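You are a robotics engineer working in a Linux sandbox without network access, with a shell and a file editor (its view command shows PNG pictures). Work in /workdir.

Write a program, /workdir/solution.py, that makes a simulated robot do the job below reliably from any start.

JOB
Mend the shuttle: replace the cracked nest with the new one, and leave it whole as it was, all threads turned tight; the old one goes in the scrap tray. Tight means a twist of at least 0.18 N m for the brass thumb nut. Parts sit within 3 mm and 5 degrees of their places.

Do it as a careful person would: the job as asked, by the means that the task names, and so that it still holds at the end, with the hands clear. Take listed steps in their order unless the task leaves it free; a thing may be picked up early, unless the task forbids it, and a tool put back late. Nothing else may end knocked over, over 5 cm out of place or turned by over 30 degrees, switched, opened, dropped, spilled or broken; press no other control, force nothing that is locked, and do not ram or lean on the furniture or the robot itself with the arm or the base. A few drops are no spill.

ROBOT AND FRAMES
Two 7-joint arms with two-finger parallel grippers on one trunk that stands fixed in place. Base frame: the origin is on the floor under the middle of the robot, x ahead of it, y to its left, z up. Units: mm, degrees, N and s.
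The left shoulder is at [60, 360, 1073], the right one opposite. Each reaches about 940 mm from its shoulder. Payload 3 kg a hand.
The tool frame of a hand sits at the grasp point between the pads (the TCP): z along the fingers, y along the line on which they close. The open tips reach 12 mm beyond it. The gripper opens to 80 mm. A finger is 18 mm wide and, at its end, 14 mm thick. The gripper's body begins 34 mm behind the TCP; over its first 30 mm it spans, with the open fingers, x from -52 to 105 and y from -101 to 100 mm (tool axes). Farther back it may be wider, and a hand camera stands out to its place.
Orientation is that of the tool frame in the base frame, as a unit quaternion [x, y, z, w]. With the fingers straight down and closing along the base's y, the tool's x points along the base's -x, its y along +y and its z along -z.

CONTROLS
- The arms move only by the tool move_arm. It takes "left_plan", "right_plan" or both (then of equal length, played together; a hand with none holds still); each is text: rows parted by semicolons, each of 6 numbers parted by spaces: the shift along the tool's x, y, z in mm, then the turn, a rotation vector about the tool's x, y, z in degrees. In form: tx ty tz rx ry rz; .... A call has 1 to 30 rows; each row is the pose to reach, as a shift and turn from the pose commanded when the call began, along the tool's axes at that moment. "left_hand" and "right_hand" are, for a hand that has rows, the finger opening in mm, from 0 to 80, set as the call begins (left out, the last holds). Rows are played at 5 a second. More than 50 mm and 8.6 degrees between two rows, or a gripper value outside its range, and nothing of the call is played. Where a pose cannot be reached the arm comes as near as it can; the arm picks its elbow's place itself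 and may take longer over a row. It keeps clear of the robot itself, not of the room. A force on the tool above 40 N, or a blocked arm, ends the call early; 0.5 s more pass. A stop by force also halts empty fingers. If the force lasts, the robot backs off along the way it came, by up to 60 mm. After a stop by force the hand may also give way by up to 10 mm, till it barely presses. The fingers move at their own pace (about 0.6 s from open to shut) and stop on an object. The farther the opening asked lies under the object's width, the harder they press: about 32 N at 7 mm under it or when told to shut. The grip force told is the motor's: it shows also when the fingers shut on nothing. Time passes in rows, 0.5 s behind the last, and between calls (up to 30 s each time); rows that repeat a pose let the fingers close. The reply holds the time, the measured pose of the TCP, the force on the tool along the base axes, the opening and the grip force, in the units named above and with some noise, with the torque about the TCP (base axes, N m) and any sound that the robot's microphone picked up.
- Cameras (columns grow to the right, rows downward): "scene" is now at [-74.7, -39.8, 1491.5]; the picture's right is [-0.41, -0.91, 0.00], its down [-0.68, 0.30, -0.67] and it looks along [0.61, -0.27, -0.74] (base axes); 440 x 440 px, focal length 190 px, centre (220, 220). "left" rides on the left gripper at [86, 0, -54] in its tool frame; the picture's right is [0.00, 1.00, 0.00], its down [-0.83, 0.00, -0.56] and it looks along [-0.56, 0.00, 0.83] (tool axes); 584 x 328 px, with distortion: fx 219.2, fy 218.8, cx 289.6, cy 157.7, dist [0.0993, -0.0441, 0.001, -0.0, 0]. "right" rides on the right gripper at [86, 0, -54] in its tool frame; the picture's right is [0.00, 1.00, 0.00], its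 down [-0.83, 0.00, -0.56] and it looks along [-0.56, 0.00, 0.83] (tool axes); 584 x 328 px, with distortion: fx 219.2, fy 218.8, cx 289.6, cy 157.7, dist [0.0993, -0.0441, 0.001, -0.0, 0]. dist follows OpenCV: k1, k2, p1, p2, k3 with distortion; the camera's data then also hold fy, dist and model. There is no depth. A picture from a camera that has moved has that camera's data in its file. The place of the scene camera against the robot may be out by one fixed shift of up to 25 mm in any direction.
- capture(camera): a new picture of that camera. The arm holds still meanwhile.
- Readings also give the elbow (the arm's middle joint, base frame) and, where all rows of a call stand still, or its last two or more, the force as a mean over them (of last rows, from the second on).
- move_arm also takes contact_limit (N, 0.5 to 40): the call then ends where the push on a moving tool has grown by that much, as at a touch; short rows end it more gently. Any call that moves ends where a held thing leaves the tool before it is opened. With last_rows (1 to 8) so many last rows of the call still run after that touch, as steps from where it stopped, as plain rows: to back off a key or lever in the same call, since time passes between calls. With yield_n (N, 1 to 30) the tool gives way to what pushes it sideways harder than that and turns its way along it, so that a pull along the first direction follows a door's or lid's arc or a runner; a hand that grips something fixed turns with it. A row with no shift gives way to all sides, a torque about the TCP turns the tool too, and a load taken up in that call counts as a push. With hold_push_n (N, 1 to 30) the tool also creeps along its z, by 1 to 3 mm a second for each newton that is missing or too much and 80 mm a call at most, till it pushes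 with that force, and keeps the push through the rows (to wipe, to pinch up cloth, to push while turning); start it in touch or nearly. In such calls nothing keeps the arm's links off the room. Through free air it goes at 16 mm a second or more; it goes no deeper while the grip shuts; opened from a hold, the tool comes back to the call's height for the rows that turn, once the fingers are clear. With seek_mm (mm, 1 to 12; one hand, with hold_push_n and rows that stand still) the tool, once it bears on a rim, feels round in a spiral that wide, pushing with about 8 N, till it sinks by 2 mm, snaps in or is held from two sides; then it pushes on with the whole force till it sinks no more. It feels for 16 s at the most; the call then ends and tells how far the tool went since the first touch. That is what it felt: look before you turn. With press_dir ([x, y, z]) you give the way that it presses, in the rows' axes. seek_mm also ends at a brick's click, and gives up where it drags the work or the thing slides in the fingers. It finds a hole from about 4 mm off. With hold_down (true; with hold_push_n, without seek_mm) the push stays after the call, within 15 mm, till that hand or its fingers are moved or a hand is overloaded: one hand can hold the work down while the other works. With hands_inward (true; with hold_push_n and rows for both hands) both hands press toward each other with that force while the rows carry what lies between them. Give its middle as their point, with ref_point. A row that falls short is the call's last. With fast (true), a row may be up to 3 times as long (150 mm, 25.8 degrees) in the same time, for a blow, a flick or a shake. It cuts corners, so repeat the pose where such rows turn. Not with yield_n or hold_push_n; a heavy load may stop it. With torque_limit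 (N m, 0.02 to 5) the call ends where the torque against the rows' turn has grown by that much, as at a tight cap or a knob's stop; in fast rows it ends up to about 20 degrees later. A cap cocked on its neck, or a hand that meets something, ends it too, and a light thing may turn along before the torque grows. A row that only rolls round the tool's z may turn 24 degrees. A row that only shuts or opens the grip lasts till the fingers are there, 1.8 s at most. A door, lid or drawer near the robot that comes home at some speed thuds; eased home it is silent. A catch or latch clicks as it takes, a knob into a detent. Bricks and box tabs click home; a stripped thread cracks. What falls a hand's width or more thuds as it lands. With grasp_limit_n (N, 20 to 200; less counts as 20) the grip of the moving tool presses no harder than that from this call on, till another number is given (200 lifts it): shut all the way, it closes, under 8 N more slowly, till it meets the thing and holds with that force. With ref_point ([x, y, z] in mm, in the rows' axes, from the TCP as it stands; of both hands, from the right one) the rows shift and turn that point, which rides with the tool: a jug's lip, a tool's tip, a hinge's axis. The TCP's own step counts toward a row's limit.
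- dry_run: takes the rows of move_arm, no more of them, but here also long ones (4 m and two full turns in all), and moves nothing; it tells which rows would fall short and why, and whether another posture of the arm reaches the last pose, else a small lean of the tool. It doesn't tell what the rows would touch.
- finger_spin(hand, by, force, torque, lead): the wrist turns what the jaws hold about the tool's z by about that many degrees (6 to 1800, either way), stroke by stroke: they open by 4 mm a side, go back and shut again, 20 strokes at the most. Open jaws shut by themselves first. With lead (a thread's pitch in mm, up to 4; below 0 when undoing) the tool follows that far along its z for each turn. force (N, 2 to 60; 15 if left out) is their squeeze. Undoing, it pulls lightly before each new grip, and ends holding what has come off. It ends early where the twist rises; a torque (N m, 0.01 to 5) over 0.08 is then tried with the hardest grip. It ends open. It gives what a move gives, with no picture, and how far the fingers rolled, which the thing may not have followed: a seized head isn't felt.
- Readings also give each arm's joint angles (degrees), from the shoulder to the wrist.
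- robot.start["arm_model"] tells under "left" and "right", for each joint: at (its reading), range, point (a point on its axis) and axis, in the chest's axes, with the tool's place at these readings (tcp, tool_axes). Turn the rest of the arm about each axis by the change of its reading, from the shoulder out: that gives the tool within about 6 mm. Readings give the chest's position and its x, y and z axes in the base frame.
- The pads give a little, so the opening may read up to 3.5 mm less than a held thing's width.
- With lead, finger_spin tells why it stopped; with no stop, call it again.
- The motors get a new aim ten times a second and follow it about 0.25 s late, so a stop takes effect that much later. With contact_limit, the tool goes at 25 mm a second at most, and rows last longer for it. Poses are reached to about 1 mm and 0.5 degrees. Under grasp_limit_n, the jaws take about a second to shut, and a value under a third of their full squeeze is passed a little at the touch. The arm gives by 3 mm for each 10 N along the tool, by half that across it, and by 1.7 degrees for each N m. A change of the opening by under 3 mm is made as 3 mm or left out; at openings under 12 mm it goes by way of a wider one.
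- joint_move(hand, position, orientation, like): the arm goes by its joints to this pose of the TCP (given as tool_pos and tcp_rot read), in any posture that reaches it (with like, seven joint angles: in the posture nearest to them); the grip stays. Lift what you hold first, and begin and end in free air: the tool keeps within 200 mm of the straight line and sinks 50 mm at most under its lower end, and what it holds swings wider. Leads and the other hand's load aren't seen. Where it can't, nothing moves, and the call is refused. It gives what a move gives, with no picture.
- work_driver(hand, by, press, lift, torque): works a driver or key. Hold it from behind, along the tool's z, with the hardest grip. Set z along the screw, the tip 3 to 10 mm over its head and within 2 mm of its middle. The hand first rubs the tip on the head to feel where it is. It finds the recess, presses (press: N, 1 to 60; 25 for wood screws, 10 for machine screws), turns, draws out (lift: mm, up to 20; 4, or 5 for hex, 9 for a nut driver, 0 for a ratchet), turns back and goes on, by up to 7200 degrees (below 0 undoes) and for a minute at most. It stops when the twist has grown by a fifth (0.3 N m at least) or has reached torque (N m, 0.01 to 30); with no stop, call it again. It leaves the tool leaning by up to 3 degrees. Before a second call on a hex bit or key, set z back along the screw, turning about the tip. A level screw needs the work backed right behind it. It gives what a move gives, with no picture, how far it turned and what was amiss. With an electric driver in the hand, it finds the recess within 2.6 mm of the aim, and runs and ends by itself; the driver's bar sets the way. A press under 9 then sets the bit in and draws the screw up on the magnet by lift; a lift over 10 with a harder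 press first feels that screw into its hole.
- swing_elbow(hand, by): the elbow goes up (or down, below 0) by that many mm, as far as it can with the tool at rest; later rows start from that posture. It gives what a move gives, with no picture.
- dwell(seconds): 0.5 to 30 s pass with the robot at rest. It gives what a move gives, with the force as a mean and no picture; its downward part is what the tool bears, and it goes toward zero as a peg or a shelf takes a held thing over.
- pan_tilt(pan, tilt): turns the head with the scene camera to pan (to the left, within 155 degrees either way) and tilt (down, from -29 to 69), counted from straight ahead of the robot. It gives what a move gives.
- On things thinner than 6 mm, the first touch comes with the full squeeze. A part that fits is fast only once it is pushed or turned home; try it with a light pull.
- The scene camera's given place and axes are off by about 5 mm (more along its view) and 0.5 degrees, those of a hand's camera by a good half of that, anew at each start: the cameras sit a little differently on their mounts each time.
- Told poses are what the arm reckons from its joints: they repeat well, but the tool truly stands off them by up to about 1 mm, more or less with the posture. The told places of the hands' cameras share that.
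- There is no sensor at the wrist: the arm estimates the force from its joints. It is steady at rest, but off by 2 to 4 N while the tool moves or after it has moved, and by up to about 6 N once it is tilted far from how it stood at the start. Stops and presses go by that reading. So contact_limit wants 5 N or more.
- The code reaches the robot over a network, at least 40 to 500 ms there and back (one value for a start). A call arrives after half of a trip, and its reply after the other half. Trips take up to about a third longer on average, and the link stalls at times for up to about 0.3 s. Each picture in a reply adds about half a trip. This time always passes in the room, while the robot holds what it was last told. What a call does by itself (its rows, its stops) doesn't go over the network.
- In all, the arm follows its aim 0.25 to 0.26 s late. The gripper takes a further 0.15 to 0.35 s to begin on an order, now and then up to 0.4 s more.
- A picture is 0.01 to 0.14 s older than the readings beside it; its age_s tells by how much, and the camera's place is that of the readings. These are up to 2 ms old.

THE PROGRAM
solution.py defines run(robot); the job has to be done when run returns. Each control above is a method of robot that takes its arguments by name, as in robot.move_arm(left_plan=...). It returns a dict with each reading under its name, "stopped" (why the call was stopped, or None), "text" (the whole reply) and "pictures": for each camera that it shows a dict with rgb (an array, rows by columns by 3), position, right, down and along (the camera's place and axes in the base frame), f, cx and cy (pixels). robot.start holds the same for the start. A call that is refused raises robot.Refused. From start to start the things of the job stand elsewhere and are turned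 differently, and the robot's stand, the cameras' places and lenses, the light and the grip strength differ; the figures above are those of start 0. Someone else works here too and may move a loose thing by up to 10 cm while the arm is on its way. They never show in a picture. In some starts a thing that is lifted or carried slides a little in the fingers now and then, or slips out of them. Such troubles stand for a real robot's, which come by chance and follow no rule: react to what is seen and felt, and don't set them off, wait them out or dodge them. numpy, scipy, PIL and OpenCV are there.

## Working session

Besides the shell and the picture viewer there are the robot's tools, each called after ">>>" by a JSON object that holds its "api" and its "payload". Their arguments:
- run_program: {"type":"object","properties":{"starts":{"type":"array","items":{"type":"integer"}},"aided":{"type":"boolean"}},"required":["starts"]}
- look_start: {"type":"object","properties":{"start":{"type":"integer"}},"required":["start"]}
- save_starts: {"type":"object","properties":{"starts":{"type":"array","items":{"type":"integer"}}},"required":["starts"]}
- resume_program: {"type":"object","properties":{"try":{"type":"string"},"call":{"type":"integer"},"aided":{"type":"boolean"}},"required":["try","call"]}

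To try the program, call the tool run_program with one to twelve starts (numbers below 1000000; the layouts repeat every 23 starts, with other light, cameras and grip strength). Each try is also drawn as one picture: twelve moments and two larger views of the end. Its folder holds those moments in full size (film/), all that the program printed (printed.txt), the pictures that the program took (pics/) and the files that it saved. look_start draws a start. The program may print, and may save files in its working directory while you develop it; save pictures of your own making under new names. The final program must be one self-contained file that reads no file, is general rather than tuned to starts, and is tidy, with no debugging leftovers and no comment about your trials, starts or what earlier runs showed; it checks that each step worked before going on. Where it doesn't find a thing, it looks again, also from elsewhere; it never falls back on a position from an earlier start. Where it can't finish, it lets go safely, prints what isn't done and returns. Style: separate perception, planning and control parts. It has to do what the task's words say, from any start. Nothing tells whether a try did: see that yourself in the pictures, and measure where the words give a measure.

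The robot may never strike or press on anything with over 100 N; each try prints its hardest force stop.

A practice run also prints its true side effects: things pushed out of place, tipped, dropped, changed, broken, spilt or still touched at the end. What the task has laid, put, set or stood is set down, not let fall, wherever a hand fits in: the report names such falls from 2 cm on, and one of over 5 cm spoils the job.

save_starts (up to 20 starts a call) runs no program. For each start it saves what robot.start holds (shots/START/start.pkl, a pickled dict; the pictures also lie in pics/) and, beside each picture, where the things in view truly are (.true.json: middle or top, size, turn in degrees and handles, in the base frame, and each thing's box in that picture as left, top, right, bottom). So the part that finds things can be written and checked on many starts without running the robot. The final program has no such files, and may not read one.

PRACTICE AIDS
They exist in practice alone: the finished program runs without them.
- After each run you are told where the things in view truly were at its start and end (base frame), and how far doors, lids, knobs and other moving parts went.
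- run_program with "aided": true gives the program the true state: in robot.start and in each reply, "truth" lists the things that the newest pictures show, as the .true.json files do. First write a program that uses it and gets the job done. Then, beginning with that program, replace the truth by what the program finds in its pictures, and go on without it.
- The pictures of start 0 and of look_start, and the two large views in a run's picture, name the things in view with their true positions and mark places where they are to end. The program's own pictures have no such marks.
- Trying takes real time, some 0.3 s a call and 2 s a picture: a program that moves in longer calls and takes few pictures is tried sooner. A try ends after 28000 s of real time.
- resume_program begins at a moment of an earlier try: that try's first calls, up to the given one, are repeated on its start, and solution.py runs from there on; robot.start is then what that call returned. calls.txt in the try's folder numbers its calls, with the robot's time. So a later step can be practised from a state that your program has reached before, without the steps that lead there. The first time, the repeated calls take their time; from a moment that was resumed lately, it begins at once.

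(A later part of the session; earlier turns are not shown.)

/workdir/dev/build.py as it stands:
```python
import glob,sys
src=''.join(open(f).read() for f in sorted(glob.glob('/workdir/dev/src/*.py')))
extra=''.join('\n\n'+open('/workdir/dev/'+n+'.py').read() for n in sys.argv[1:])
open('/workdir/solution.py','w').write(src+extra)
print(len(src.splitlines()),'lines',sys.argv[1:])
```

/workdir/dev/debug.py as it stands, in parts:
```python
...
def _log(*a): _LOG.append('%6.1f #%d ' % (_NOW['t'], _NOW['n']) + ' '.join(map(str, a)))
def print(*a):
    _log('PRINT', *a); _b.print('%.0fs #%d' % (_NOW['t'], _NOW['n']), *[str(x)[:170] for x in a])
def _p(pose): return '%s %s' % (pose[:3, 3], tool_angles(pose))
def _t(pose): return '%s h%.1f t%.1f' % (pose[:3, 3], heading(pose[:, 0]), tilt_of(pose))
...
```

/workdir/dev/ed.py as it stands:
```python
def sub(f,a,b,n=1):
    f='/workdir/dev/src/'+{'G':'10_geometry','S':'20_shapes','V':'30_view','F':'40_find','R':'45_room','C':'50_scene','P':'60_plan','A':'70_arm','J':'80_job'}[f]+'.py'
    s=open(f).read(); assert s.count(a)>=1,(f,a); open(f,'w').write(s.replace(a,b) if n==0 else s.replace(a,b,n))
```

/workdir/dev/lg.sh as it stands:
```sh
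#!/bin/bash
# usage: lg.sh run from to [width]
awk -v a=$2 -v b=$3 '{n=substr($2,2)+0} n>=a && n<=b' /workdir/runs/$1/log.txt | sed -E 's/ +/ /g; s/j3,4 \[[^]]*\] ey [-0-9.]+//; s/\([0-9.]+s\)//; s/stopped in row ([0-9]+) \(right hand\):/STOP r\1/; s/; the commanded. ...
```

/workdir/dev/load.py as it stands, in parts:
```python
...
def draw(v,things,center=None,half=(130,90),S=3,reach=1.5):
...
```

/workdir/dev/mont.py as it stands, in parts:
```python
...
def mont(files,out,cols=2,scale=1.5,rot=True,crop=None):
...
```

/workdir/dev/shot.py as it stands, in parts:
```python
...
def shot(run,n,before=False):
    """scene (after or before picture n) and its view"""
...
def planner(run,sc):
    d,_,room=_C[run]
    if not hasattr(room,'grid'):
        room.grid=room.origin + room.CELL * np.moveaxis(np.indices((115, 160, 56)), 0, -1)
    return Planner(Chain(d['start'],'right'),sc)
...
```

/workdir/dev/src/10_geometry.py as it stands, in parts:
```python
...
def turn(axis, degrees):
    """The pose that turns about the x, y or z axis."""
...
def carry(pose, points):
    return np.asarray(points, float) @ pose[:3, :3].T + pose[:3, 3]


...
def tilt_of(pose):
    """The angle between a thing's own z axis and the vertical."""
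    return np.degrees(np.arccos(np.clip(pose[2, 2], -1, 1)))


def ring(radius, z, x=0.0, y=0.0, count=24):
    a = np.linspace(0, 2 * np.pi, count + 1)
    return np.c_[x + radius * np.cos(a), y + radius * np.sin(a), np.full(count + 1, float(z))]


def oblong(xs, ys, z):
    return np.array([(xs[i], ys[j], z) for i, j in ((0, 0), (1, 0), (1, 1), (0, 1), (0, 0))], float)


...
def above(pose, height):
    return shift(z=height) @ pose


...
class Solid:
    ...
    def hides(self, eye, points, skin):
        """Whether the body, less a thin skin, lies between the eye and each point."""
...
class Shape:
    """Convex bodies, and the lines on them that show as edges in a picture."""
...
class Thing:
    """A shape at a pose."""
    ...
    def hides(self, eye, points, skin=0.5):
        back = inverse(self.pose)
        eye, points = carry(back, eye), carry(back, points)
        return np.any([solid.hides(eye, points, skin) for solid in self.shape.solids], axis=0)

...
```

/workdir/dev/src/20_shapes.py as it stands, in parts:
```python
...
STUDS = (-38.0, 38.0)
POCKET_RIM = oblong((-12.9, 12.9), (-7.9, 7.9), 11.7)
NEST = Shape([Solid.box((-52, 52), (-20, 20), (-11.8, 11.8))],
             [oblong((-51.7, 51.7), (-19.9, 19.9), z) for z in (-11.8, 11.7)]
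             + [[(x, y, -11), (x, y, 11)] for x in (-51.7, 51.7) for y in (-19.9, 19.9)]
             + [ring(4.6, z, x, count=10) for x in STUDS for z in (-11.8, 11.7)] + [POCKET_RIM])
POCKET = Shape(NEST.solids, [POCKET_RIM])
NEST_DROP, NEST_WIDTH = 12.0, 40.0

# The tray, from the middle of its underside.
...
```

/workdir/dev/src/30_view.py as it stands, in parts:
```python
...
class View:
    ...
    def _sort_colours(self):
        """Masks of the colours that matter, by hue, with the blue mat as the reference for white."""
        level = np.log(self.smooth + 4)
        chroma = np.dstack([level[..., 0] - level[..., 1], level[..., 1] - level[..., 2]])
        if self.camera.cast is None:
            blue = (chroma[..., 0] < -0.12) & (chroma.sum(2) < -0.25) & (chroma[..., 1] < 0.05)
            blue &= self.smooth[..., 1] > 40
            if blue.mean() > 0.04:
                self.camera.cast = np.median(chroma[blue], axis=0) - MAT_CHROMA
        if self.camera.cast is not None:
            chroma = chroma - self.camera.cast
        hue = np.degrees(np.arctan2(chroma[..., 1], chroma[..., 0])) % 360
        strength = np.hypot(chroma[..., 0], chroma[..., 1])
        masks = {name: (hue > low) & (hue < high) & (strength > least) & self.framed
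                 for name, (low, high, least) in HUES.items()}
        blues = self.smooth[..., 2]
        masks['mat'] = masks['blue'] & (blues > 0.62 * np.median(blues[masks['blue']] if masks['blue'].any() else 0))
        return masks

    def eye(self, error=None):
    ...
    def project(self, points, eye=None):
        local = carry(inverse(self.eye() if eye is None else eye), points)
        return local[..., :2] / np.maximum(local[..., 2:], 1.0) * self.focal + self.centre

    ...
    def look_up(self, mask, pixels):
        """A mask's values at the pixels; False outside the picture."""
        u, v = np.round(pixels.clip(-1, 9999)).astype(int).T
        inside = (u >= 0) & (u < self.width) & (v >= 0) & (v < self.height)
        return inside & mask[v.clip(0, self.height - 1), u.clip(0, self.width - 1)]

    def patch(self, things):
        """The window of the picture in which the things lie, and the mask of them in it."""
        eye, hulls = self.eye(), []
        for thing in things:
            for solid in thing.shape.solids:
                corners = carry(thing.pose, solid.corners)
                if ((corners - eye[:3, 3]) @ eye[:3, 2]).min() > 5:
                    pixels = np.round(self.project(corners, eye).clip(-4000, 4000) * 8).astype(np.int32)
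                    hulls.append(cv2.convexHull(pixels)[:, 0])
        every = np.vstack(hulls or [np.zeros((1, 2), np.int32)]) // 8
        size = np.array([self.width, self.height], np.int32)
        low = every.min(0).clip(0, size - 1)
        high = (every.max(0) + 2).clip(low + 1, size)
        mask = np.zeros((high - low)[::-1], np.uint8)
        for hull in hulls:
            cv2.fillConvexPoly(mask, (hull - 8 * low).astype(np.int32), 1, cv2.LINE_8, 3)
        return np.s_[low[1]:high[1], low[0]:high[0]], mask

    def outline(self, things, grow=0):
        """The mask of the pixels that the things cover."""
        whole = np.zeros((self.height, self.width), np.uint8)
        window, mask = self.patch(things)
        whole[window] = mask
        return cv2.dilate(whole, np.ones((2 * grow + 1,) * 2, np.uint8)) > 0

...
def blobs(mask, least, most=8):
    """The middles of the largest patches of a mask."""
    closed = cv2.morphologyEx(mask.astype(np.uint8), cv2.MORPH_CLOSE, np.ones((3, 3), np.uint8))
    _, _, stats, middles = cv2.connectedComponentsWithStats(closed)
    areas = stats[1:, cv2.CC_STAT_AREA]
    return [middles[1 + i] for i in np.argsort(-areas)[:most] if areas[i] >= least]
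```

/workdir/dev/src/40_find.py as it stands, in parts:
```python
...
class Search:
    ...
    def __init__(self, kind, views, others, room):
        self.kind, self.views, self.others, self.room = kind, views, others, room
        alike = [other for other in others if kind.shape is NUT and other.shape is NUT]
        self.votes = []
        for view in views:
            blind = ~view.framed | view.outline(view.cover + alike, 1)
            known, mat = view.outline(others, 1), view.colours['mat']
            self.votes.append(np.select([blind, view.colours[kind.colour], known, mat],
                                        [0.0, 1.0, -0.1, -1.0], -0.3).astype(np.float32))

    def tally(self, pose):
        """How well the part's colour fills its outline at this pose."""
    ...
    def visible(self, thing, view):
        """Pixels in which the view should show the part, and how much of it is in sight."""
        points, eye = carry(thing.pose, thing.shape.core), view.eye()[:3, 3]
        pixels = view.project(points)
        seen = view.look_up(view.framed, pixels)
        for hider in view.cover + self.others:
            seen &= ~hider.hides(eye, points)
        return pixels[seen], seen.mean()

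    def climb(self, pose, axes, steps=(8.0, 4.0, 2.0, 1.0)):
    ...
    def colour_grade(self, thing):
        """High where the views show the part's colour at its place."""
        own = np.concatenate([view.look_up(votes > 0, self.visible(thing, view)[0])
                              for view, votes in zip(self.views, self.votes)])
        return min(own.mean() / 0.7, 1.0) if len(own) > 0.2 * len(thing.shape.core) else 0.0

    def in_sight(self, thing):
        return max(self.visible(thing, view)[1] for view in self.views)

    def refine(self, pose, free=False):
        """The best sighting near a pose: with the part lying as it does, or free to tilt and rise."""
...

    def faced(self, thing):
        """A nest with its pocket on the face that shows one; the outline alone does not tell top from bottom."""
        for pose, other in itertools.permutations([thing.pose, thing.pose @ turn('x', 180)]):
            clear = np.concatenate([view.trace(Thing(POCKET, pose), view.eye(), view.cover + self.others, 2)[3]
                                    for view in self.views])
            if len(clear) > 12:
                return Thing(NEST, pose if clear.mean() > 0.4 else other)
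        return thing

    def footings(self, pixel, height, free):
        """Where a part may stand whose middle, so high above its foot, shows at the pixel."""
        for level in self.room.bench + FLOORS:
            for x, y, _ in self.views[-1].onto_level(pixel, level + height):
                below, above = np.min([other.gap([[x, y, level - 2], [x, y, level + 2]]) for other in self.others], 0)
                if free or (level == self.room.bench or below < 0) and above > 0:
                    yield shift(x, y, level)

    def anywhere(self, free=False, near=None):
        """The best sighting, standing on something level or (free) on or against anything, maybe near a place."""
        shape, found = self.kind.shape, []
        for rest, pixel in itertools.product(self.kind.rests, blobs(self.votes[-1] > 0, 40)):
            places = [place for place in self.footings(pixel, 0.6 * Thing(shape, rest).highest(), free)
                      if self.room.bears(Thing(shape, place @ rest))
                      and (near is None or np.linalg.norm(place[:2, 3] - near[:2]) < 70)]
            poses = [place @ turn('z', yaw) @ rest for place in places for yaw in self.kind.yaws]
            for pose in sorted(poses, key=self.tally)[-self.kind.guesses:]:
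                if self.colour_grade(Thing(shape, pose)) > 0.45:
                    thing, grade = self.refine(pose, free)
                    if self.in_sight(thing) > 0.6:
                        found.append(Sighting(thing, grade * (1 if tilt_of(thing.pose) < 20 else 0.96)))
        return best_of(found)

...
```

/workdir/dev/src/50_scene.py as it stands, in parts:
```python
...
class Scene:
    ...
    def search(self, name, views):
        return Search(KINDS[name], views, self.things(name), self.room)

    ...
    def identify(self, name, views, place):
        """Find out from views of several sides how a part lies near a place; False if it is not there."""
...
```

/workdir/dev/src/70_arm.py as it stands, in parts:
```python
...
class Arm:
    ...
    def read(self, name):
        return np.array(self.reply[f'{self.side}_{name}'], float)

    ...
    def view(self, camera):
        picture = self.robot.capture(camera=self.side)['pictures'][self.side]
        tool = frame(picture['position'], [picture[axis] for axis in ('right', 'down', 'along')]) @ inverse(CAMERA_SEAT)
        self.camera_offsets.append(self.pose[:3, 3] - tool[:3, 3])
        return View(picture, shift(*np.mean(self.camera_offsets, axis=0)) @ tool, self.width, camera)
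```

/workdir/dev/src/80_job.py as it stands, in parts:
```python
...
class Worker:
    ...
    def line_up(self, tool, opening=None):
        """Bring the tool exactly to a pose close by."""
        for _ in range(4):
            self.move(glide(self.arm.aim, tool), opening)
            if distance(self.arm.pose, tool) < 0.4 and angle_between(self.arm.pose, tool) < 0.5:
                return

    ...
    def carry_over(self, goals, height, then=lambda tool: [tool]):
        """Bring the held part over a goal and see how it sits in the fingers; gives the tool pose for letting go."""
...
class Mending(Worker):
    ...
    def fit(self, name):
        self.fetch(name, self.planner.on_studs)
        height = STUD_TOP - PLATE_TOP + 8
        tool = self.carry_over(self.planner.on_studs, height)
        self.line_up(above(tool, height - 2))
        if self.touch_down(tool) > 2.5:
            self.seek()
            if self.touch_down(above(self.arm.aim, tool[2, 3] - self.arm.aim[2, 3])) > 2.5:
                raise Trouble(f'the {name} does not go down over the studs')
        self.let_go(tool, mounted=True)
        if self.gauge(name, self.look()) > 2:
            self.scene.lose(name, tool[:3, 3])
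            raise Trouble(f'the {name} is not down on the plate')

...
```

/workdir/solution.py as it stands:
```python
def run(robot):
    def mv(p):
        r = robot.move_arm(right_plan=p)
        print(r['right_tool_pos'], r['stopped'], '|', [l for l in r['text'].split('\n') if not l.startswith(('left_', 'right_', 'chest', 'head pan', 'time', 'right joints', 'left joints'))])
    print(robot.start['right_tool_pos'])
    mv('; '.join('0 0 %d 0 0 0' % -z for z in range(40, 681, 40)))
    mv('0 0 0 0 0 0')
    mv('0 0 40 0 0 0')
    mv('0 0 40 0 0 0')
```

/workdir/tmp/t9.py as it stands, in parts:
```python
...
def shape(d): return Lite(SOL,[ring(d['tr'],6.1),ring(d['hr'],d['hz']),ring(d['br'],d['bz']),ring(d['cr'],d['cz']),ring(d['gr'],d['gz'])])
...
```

```bash
cd /workdir && python - <<'E'
exec(open('/workdir/dev/ed.py').read())
sub('S','''POCKET_RIM = oblong((-12.9, 12.9), (-7.9, 7.9), 11.7)
''','')
sub('S','''             + [ring(4.6, z, x, count=10) for x in STUDS for z in (-11.8, 11.7)] + [POCKET_RIM])
POCKET = Shape(NEST.solids, [POCKET_RIM])
NEST_DROP, NEST_WIDTH = 12.0, 40.0
''','''             + [oblong((-12.9, 12.9), (-7.9, 7.9), 11.7)]
             + [ring(4.6, z, x, count=10) for x in STUDS for z in (-11.8, 11.7)])
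NEST_DROP, NEST_WIDTH = 12.0, 40.0
IN_POCKET = list(itertools.product((-8, 0, 8), (-4, 0, 4), [NEST_DROP]))
ROUND_POCKET = list(itertools.product((-21, -8, 8, 21), (-14, 14), [NEST_DROP]))
''')
s=open('dev/src/40_find.py').read(); i=s.index('    def faced('); j=s.index('    def footings(')
open('dev/src/40_find.py','w').write(s[:i]+'''    def faced(self, nest):
        """A nest with its pocket on the face that shows a dark one; the outline does not tell top from bottom."""
        def shades(points):
            return np.concatenate([view.smooth.sum(2)[v, u] for view in self.views
                                   for u, v in [view.showing(points, [nest, *self.others]).round().astype(int).T]])

        for pose, other in itertools.permutations([nest.pose, nest.pose @ turn('x', 180)]):
            inside, outside = shades(carry(pose, IN_POCKET)), shades(carry(pose, ROUND_POCKET))
            if min(len(inside), len(outside)) > 5:
                return Thing(NEST, pose if np.percentile(inside, 25) < 0.6 * np.median(outside) else other)
        return nest

'''+s[j:])
sub('F','''        points, eye = carry(thing.pose, thing.shape.core), view.eye()[:3, 3]
        pixels = view.project(points)
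        seen = view.look_up(view.framed, pixels)
        for hider in view.cover + self.others:
            seen &= ~hider.hides(eye, points)
        return pixels[seen], seen.mean()
''','''        pixels = view.showing(carry(thing.pose, thing.shape.core), self.others)
        return pixels, len(pixels) / len(thing.shape.core)
''')
sub('V','''    def patch(self''','''    def showing(self, points, hiders):
        """The pixels of those of the points that are in sight."""
        eye, pixels = self.eye()[:3, 3], self.project(points)
        seen = self.look_up(self.framed, pixels)
        for hider in self.cover + hiders:
            seen &= ~hider.hides(eye, points)
        return pixels[seen]

    def patch(self''')
sub('F','''                    thing, grade = self.refine(pose, free)
                    if self.in_sight(thing) > 0.6:
''','''                    thing, grade = self.refine(pose, free)
                    thing = self.faced(thing) if shape is NEST else thing
                    if self.in_sight(thing) > 0.6:
''')
sub('J','''        height = STUD_TOP - PLATE_TOP + 8
        tool = self.carry_over(self.planner.on_studs, height)
        self.line_up(above(tool, height - 2))
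''','''        for height in (26, 8):
            tool = self.carry_over(self.planner.on_studs, STUD_TOP - PLATE_TOP + height)
        self.line_up(above(tool, STUD_TOP - PLATE_TOP + 6))
''')
E
grep -n "def run" -A14 dev/src/80_job.py; dev/lg.sh 023_start4 118 200 170 | grep -v " m[0-9]* .*w 39.0"
```

```text
493:def run(robot):
494-    job = Mending(robot)
495-    for stage in (functools.partial(clear_left_arm, robot), job.work, job.withdraw):
496-        try:
497-            stage()
498-        except Trouble as trouble:
499-            print(f'Stopped: {trouble}')
500-    undone = job.undone()
501-    print('Not done: ' + '; '.join(undone) if undone else 'The shuttle is mended.')
 257.7 #118 m20 hand=50.0 -> [ 851.5 -221.8 801.4] [-108.4 38.1 0.3] w 48.8 g 0.0 F [0.1, 1.5, 0.8] Tz 0.15  
 258.9 #119 m2 -> [ 860. -230.5 801.3] [-114.3 39.6 0.6] w 48.8 g 0.0 F [-0.3, 0.8, -0.3] Tz -0.03  
 258.9 #120 . observe orange 1.00, green 0.86  ERR second nut [0.2 1.7 0.1] 
 258.9 #120 . grasp None 
 258.9 #120 . grasp new nest [ 859.1 -230.8 747.2] [-114. 40. -0.] off [-0.4 -0. 19.2] op 50 
 263.2 #121 m1 hand=50.0 -> [ 859.6 -230.5 802.6] [-113.8 39.8 -0.1] w 48.8 g 0.0 F [0.0, -0.1, -0.3] Tz 0.01  
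 266.3 #122 m2 contact_limit=8 -> [ 858.8 -230.3 746.7] [-113.8 39.8 -0.1] w 48.8 g 0.0 F [0.5, 1.0, -0.4] Tz 0.18  
 266.3 #123 . observe green 0.85  
 268.3 #124 m2 hand=0.0 -> [ 858.7 -230.5 746.8] [-113.9 39.7 0.1] w 39.6 g 34.2 F [0.0, 0.0, 0.2] Tz 0.17  
 271.3 #125 m2 contact_limit=15 -> [ 858.6 -230.8 801.7] [-113.9 39.7 0.1] w 39.6 g 34.5 F [0.0, 0.3, -0.6] Tz 0.04  
 271.3 #126 . in_hand 0.89 [ 0.3 0.1 18.8] axis [ 36.2 0. -44.4] 
 271.3 #126 . observe orange 0.99  ERR second nut [0.2 1.7 0.1] 
 271.3 #126 SET_ASIDE
 271.3 #126 SET_DOWN
 273.6 #127 m1 -> [ 858.5 -230.4 818.6] [-113.9 39.7 0.1] w 39.6 g 34.1 F [0.2, 0.1, 0.3] Tz 0.1  
 278.6 #128 m20 -> [ 653.8 -331.2 818.6] [-42.8 39.6 -0.2] w 39.6 g 34.1 F [0.5, -1.1, -2.6] Tz 0.08  
 283.3 #129 m20 -> [ 770.1 -439.3 818.7] [60. 39.2 -0.1] w 39.6 g 34.0 F [-1.9, 0.2, 0.5] Tz 0.09  
 284.9 #130 m4 -> [ 769.6 -439.6 794.7] [60. 39.1 -0. ] w 39.6 g 33.9 F [-0.2, -1.9, -0.2] Tz -0.07  
 284.9 #131 . in_hand 0.86 [ 0.2 0. 18.8] axis [ 36.7 0.1 -44. ] 
 284.9 #131 . observe brass 0.94  
 286.7 #132 m1 -> [ 769.4 -439.7 794.3] [59.9 39.7 0.2] w 39.6 g 33.8 F [-0.2, 0.1, 0.7] Tz -0.05  
 290.6 #133 m16 contact_limit=6 -> [ 771.3 -439.8 746.8] [60.2 39.7 -0.3] w 39.6 g 33.5 F [-0.6, -1.3, 1.5] Tz -0.03  STOP r8 the force on the tool changed by as much as 
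 290.6 #133 . touch_down 0.2 
 292.0 #134 m1 hand=51.6 -> [ 770.4 -439.5 747. ] [60.2 39.7 -0.3] w 51.6 g 0.0 F [-0.4, -0.1, 0.5] Tz 0.01  
 295.0 #135 m2 contact_limit=15 -> [ 769.6 -439.5 801.4] [60.2 39.7 -0.3] w 51.6 g 0.0 F [-0.8, -0.7, -0.2] Tz -0.02  
 295.0 #136 . observe green 0.89, brass 0.95  
 295.0 #136 PICK_UP new nest
 295.0 #136 . grasp new nest [ 764.5 -449.8 735.2] [59.6 -0. -0. ] off [0. 0. 3.] op 57 
 297.0 #137 joint -> [ 769.6 -439.4 801.7] [60.2 39.6 -0.3] w 51.6 g 0.1 F [-0.6, -0.1, 1.0] Tz -0.02  
 299.4 #138 m7 hand=57.0 -> [ 764.2 -450. 790.4] [59.7 0.1 0.1] w 56.8 g 0.0 F [-1.2, -0.8, -0.3] Tz 0.06  
 299.4 #139 . observe green 0.90, brass 0.95, brass 0.94  ERR second nut [0.1 3.1 0.1] 
 299.4 #139 . grasp new nest [ 764.8 -449.7 735.2] [59.6 -0. -0. ] off [0. 0. 3.] op 57 
 301.0 #140 m1 hand=57.0 -> [ 764.2 -450. 790.3] [59.7 0.1 0.1] w 56.8 g 0.0 F [-1.3, -0.8, -0.4] Tz 0.06  
 303.9 #141 m2 contact_limit=8 -> [ 764.7 -449.4 735.1] [59.3 0.1 0.1] w 56.8 g 0.0 F [0.8, 0.2, 1.9] Tz 0.06  
 303.9 #142 . observe green 0.87, brass 0.86  ERR second nut [0.1 3.1 0.1] 
 306.5 #143 m2 hand=0.0 -> [ 764.8 -449.4 735. ] [59.3 0.1 0.1] w 39.6 g 34.3 F [-0.5, 0.2, 2.4] Tz 0.02  
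 309.5 #144 m2 contact_limit=15 -> [ 764.9 -449.5 789.7] [59.3 0.1 -0.1] w 39.6 g 33.9 F [-0.5, 0.0, -1.5] Tz -0.14  
 309.5 #145 . in_hand 0.88 [ 0.3 -0. 2.8] axis [ 0.6 -0. -57.3] 
 309.5 #145 . observe brass 0.94, brass 0.93  ERR second nut [0. 3.1 0.1] 
 313.1 #146 m9 -> [ 769.7 -293.5 787.8] [89.6 0.3 0. ] w 39.6 g 33.6 F [0.5, -1.0, -0.8] Tz -0.02  
 313.1 #147 . in_hand 0.88 [ 0.2 -0. 2.9] axis [ 0.5 -0. -57.3] 
 313.1 #147 . observe shuttle 0.87 [ 770.2 -294. 719.9] h90.0 t0.0, brass 0.93, brass 0.97  ERR second nut [0.4 1.7 0.1] ERR new nest [0.2 1.4 0.3] 
 314.8 #148 m1 -> [ 770.9 -293.6 786.5] [89.6 0.3 0.2] w 39.6 g 33.6 F [0.5, -2.5, 0.9] Tz 0.08  
 315.8 #149 m1 -> [ 769.9 -294. 785.8] [90.2 0.8 -0. ] w 39.6 g 33.7 F [0.3, -0.4, -0.5] Tz 0.08  
 319.1 #150 m16 contact_limit=6 -> [ 770.1 -293.5 747.4] [90.2 0.6 -0. ] w 39.6 g 34.2 F [-0.1, -0.7, 1.3] Tz 0.06  STOP r7 the force on the tool changed by as much as wa
 319.1 #150 . touch_down 0.6 
 320.4 #151 m1 hand=51.6 -> [ 770.1 -293.5 747.5] [90.2 0.6 -0. ] w 51.6 g 0.0 F [-0.1, -0.5, 1.4] Tz 0.08  
 323.4 #152 m2 contact_limit=15 -> [ 769.9 -293.9 802.7] [90.2 0.6 -0. ] w 51.6 g 0.1 F [0.4, -0.8, -0.5] Tz -0.1  
 323.4 #153 . observe shuttle 0.81 [ 769.9 -293.8 719.9] h90.0 t0.0, brass 0.93, brass 0.96  ERR second nut [0. 1.6 0.1] 
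 323.4 #153 . gauge new nest 0.5 
 323.4 #153 START_THREAD first nut
 323.4 #153 PICK_UP first nut
 323.4 #153 . grasp first nut [ 655.6 -323.5 735.1] [90. -0. 0.] off [0. 0. 3.] op 44 
 325.6 #154 m4 hand=44.0 -> [ 655.8 -323.6 790.5] [89.7 0.2 0.1] w 43.6 g 0.0 F [1.7, -0.9, 0.4] Tz -0.04  
 325.6 #155 . observe brass 0.90, brass 0.94  ERR second nut [0.7 1.6 0.1] 
 325.6 #155 . grasp first nut [ 655.9 -323.8 735.1] [90. -0. 0.] off [0. 0. 3.] op 44 
 327.1 #156 m1 hand=44.0 -> [ 655.7 -323.2 790.4] [89.7 -0.3 -0. ] w 43.6 g 0.0 F [1.5, -0.6, -0.3] Tz -0.01  
 330.1 #157 m2 contact_limit=8 -> [ 656. -323.6 735.1] [89.7 -0.3 -0. ] w 43.6 g 0.0 F [-0.2, 0.6, 2.0] Tz 0.1  
 330.1 #158 . observe brass 0.91, brass 0.95  ERR second nut [0.7 2. 0.1] 
 332.2 #159 m2 hand=0.0 -> [ 655.9 -323.7 735.1] [89.7 -0.3 -0. ] w 27.2 g 34.2 F [-0.1, 0.8, 2.1] Tz 0.1  
 335.2 #160 m2 contact_limit=15 -> [ 655.6 -323.7 789.9] [89.7 -0.3 -0. ] w 26.8 g 33.9 F [-0.8, -0.4, -2.3] Tz -0.12  
 335.2 #161 . in_hand 0.91 [ 0.1 -0.1 3. ] axis [ -0.3 -0. -57.3] 
 335.2 #161 . observe  
 337.7 #162 m7 -> [ 738.3 -329. 789.9] [111.7 -0.3 -0.2] w 0.0 g 26.2 F [-1.4, 0.0, -0.2] Tz 0.0  STOP r5 the held thing left the tool
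 337.7 #162 PRINT Trouble: the first nut slipped out of the fingers
 337.7 #162 BACK_OFF
 339.1 #163 m1 hand=12.0 -> [ 738.4 -328.9 789.9] [111.6 -0.2 -0.1] w 12.0 g 0.1 F [0.2, 0.7, 1.1] Tz -0.08  
 340.3 #164 m1 contact_limit=15 -> [ 738.2 -328.8 799.9] [111.6 -0.3 -0.2] w 12.0 g 0.1 F [0.8, -0.1, 0.5] Tz -0.14  
 340.3 #164 HUNT first nut
 341.3 #165 m1 -> [ 738.3 -329. 804.9] [111.6 -0.2 -0.1] w 12.0 g 0.1 F [1.0, -1.4, -1.0] Tz -0.14  
 345.1 #166 m15 hand=80.0 -> [ 685.8 -328.9 870. ] [ 0. 0.1 -0.2] w 79.6 g 0.1 F [0.7, -0.8, 0.7] Tz 0.05  
 345.1 #167 . anywhere brass 0.92 [ 693.3 -327.8 732.1] h-120.0 t0.0 
 345.1 #167 . anywhere brass 0.00 None 
 345.1 #167 . observe brass 0.37  
 345.1 #167 HUNT second nut
 348.2 #168 m5 hand=80.0 -> [ 585.1 -233.1 870.4] [ 0.1 -0.2 0.3] w 79.6 g 0.1 F [-1.2, -0.1, 1.0] Tz 0.07  
 348.2 #169 . anywhere brass 0.96 [ 637.4 -234.3 732.1] h-180.0 t0.0 
 348.2 #169 . observe orange 0.93, olive 0.96, brass 0.92  
 348.2 #169 START_THREAD first nut
 348.2 #169 PICK_UP first nut
 348.2 #169 . grasp first nut [ 692.7 -327.4 735.1] [ 0. -0. -0.] off [0. 0. 3.] op 44 
 351.2 #170 m5 hand=44.0 -> [ 692.1 -327.9 789.1] [ 0.1 -0. -0.2] w 43.6 g 0.0 F [0.5, 1.3, 0.2] Tz -0.01  
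 351.2 #171 . anywhere brass 0.58 [ 637.1 -238.2 734.7] h173.9 t54.0 
 351.2 #171 . observe brass 0.92, brass 0.57  
 351.2 #171 . grasp first nut [ 693.2 -327.5 735.1] [ 0. -0. -0.] off [0. 0. 3.] op 44 
 353.3 #172 m1 hand=44.0 -> [ 693. -327.4 790.7] [ 0.1 -0.1 -0.1] w 43.6 g 0.0 F [-0.5, 0.3, 0.7] Tz -0.16  
 356.4 #173 m2 contact_limit=8 -> [ 693.6 -327.3 735.2] [ 0.1 -0.1 -0.1] w 43.6 g 0.1 F [-0.5, -0.4, 0.5] Tz 0.1  
 356.4 #174 . observe brass 0.91  
 358.6 #175 m2 hand=0.0 -> [ 693.5 -327.3 735.2] [ 0.1 -0.1 -0.1] w 27.2 g 33.9 F [-0.4, -0.2, 0.7] Tz 0.07  
 361.6 #176 m2 contact_limit=15 -> [ 693.3 -327.3 790. ] [ 0.1 -0.1 -0.1] w 27.2 g 33.8 F [-0.1, -0.9, -0.7] Tz -0.2  
 361.6 #177 . in_hand 0.90 [0.5 0. 3.1] axis [ 0.2 -0. -57.3] 
 361.6 #177 . anywhere brass 0.56 [ 637.7 -234.3 732.1] h-58.0 t0.0 
 361.6 #177 . observe brass 0.57  
 364.3 #178 m17 -> [ 709.7 -328.2 790.3] [25.2 0.1 0.1] w 0.0 g 26.2 F [-0.1, 0.2, -1.1] Tz -0.05  STOP r4 the held thing left the tool
 364.3 #178 PRINT Trouble: the first nut slipped out of the fingers
 364.3 #178 BACK_OFF
 365.7 #179 m1 hand=12.0 -> [ 709.6 -328.2 790.4] [25.1 0.1 0.1] w 12.0 g 0.0 F [-0.1, 0.0, -1.2] Tz -0.05  
 366.9 #180 m1 contact_limit=15 -> [ 709.8 -328.2 800.6] [25.1 0.1 0.1] w 12.0 g 0.1 F [0.3, -1.7, -1.5] Tz -0.13  
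 366.9 #180 HUNT first nut
 367.9 #181 m1 -> [ 709.5 -328.2 804.4] [25.1 0.1 0.1] w 12.0 g 0.1 F [-0.4, 0.0, -0.6] Tz -0.11  
 369.7 #182 m5 hand=80.0 -> [ 657. -328. 870.6] [ 0.2 0.2 -0.1] w 80.0 g 0.1 F [0.0, 0.0, -0.5] Tz -0.05  
 369.7 #183 . anywhere olive 0.36 [698.1 -65.2 744.4] h45.6 t90.0 
 369.7 #183 . anywhere brass 0.92 [ 699. -328.1 732.1] h-30.0 t0.0 
 369.7 #183 . anywhere brass 0.00 None 
 369.7 #183 . observe orange 0.99, olive 0.69, brass 0.38  
 369.7 #183 HUNT second nut
 372.8 #184 m4 hand=80.0 -> [ 585.2 -233.8 870.8] [ 0.2 -0. -0. ] w 80.0 g 0.0 F [0.7, -1.4, 0.6] Tz -0.01  
 372.8 #185 . anywhere brass 0.95 [ 637.6 -234.2 732.1] h-34.0 t0.0 
 372.8 #185 . observe orange 0.95, olive 0.96, brass 0.89 
 372.8 #185 START_THREAD first nut
 372.8 #185 PICK_UP first nut
 372.8 #185 . grasp first nut [ 698.8 -328. 735.1] [ 0. -0. -0.] off [0. 0. 3.] op 44 
 375.8 #186 m5 hand=44.0 -> [ 698.9 -329.2 789.3] [ 0.1 0.1 -0.1] w 44.0 g 0.1 F [-0.3, -0.6, 0.1] Tz -0.03  
 375.8 #187 . anywhere brass 0.37 [ 635. -242.6 732.1] h-150.0 t0.0 
 375.8 #187 . observe brass 0.92, brass 0.56 
 375.8 #187 . grasp first nut [ 698.5 -327.8 735.1] [ 0. -0. -0.] off [0. 0. 3.] op 44 
 377.7 #188 m1 hand=44.0 -> [ 698.8 -327.8 790.6] [ 0.2 -0. -0.1] w 44.0 g 0.0 F [-0.5, -1.7, -0.6] Tz -0.02  
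 380.7 #189 m2 contact_limit=8 -> [ 698.5 -328. 734.9] [-0.3 0. -0.1] w 44.0 g 0.0 F [-0.3, 0.1, -0.3] Tz 0.08  
 380.7 #190 . observe brass 0.92 
 383.3 #191 m2 hand=0.0 -> [ 698.5 -327.9 735.1] [-0.3 -0. 0.2] w 26.8 g 33.9 F [1.2, 0.4, 0.3] Tz 0.0  
 386.3 #192 m2 contact_limit=15 -> [ 698.1 -327.5 790.2] [-0.3 0.1 0.2] w 26.8 g 34.1 F [0.2, 0.0, 0.5] Tz -0.07  
 386.3 #193 . in_hand 0.92 [-0.3 0. 3. ] axis [ 0.4 0. -57.3] 
 386.3 #193 . anywhere brass 0.56 [ 637.5 -234.4 732.1] h-62.0 t0.0 
 386.3 #193 . observe brass 0.56 
 391.8 #194 m17 -> [ 770. -332.2 789.5] [119.7 0.5 0. ] w 26.4 g 34.0 F [0.1, 0.3, -1.0] Tz 0.05  
 391.8 #195 . in_hand 0.91 [-0.1 -0.1 3.2] axis [ -0.2 0. -57.3] 
 391.8 #195 . observe shuttle 0.72 [ 769.6 -294.3 720.3] h90.0 t0.0 
 393.8 #196 m1 -> [ 770. -332.1 788.4] [120.3 0.1 0.3] w 26.4 g 33.5 F [-0.7, 1.5, 0.0] Tz 0.1  
 394.8 #197 m1 -> [ 769.3 -332.3 787.7] [120.3 -0.2 -0.1] w 26.4 g 34.3 F [-0.4, 0.8, 0.7] Tz 0.04  
 396.9 #198 m16 contact_limit=6 -> [ 769.9 -332.5 778.5] [119.7 -0.4 -0.1] w 26.4 g 34.0 F [0.6, 0.3, 0.5] Tz 0.01  STOP r7 the force on the tool changed by as much as wa
 396.9 #198 . touch_down 0.5 
 401.6 #199 m20 hold_push_n=5 -> [ 770.3 -332.7 778. ] [-40.2 -0.7 -0.1] w 26.4 g 33.9 F [1.6, 1.1, 5.8] Tz 0.05  
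 403.9 #200 m7 hold_push_n=5 -> [ 770.1 -332.8 777.7] [-96.3 -0.3 -0.2] w 26.4 g 33.9 F [2.2, -1.7, 2.7] Tz 0.08  
```

```bash
cd /workdir && cat > tmp/t23.py <<'E'
exec(open('/workdir/dev/shot.py').read())
run='023_start4'; ims=[]
for n in (167,171,183):
    sc,v=shot(run,n,True); th=sc.parts['second nut']
    S=sc.search('second nut',[v]); print(n,S.refine(th.pose).grade,S.colour_grade(th),S.in_sight(th),v.project(th.at),v.camera.cast)
    ims.append(draw(v,[th],center=th.at,half=(40,30),S=6))
    v.rgb=np.where(v.colours['brass'][...,None],v.rgb,v.rgb*.3).astype(np.float32); ims.append(draw(v,[],center=th.at,half=(40,30),S=6))
mont(ims,'tmp/m0.png',cols=2,scale=1,rot=False)
E
python tmp/t23.py
```

```text
167 0.3737794662383593 0.1517473942366646 1.0 [408.82  61.71] [0.11 0.21]
171 0.569305053748288 0.5119558553034949 1.0 [480.15  79.55] [0.11 0.21]
183 0.3817488460340769 0.16707541385652974 1.0 [396.91  96.26] [0.11 0.21]
```

View /workdir/tmp/m0.png

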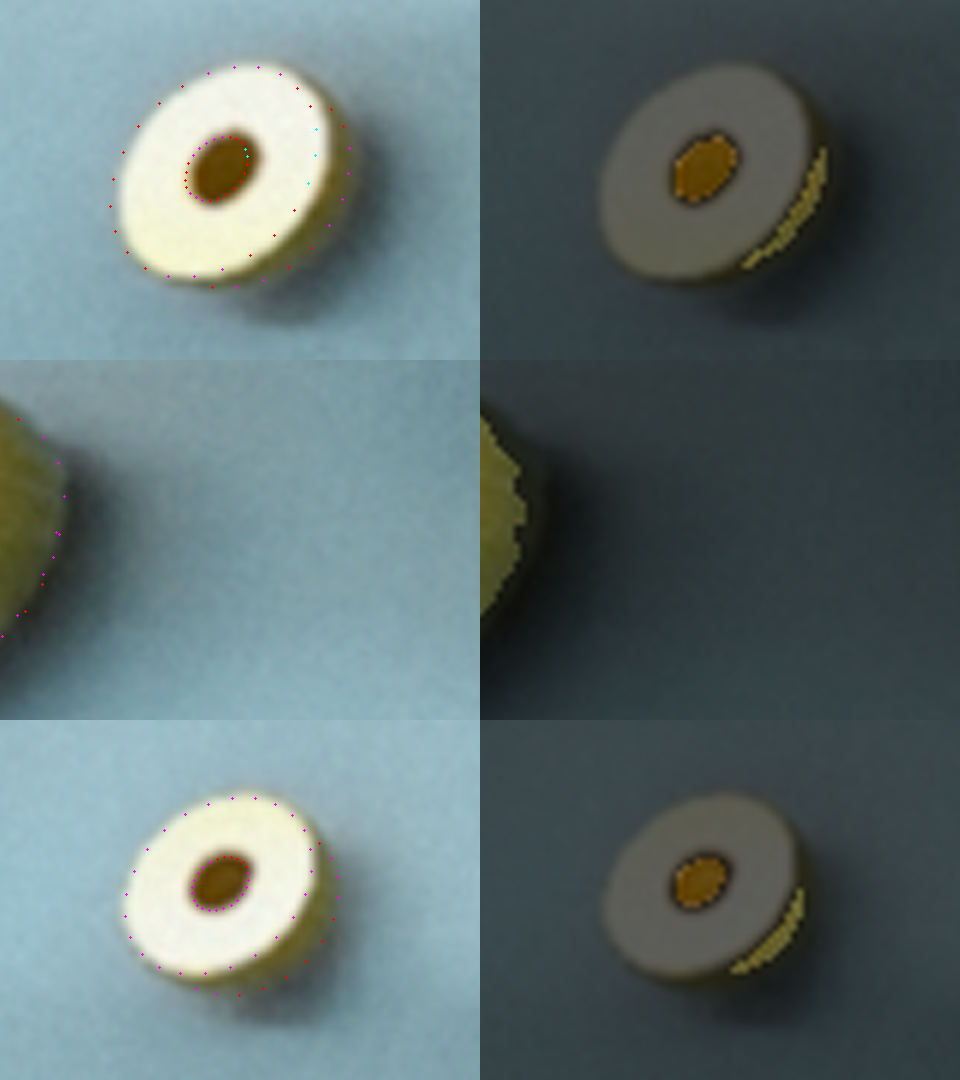

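```bash
cd /workdir && python - <<'E'
exec(open('/workdir/dev/ed.py').read())
sub('V','''        return masks
''','''        masks['glare'] = (self.smooth > 0.9 * self.smooth.max((0, 1)))[..., :2].all(2)
        return masks
''')
sub('F','''            known, mat = view.outline(others, 1), view.colours['mat']
            self.votes.append(np.select([blind, view.colours[kind.colour], known, mat],
                                        [0.0, 1.0, -0.1, -1.0], -0.3).astype(np.float32))
''','''            known, mat = view.outline(others, 1), view.colours['mat']
            shine = view.colours['glare'] & ~mat & (kind.colour == 'brass')
            self.votes.append(np.select([blind, view.colours[kind.colour], known, shine, mat],
                                        [0.0, 1.0, -0.1, 0.1, -1.0], -0.3).astype(np.float32))
''')
sub('F',"blobs(self.votes[-1] > 0, 40)","blobs(self.votes[-1] == 1, 40)")
sub('J','''        except Trouble as trouble:
            print(f'Stopped: {trouble}')
''','''        except Exception as trouble:    # whatever went wrong, the hand still has to let go and withdraw
            print(f'Stopped: {trouble}')
''')
s=open('dev/debug.py').read()
s=s.replace("def print(*a):\n","def print(*a):\n    if str(a[0]).startswith('Stopped'): _log(_tb.format_exc())\n")
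open('dev/debug.py','w').write(s)
E
python tmp/t23.py; cat > tmp/t25.py <<'E'
exec(open('/workdir/dev/shot.py').read())
run='023_start7'
sc,v=shot(run,149,True); vs=[shot(run,n)[1] for n in (145,147,149)]
t0=time.time(); print(sc.identify('new nest',vs,np.array([764.3,-263.4,776.7])),tilt_of(sc.parts['new nest'].pose),time.time()-t0)
E
python tmp/t25.py
```

```text
167 0.8908999686245047 1.0 1.0 [408.82  61.71] [0.11 0.21]
171 0.8064198859062025 1.0 1.0 [480.15  79.55] [0.11 0.21]
183 0.9147311596823698 1.0 1.0 [396.91  96.26] [0.11 0.21]
True 28.38383077679698 5.4122655391693115
```

```bash
cd /workdir && python dev/build.py debug && python -c "import solution"
```

```text
1869 lines ['debug']
```

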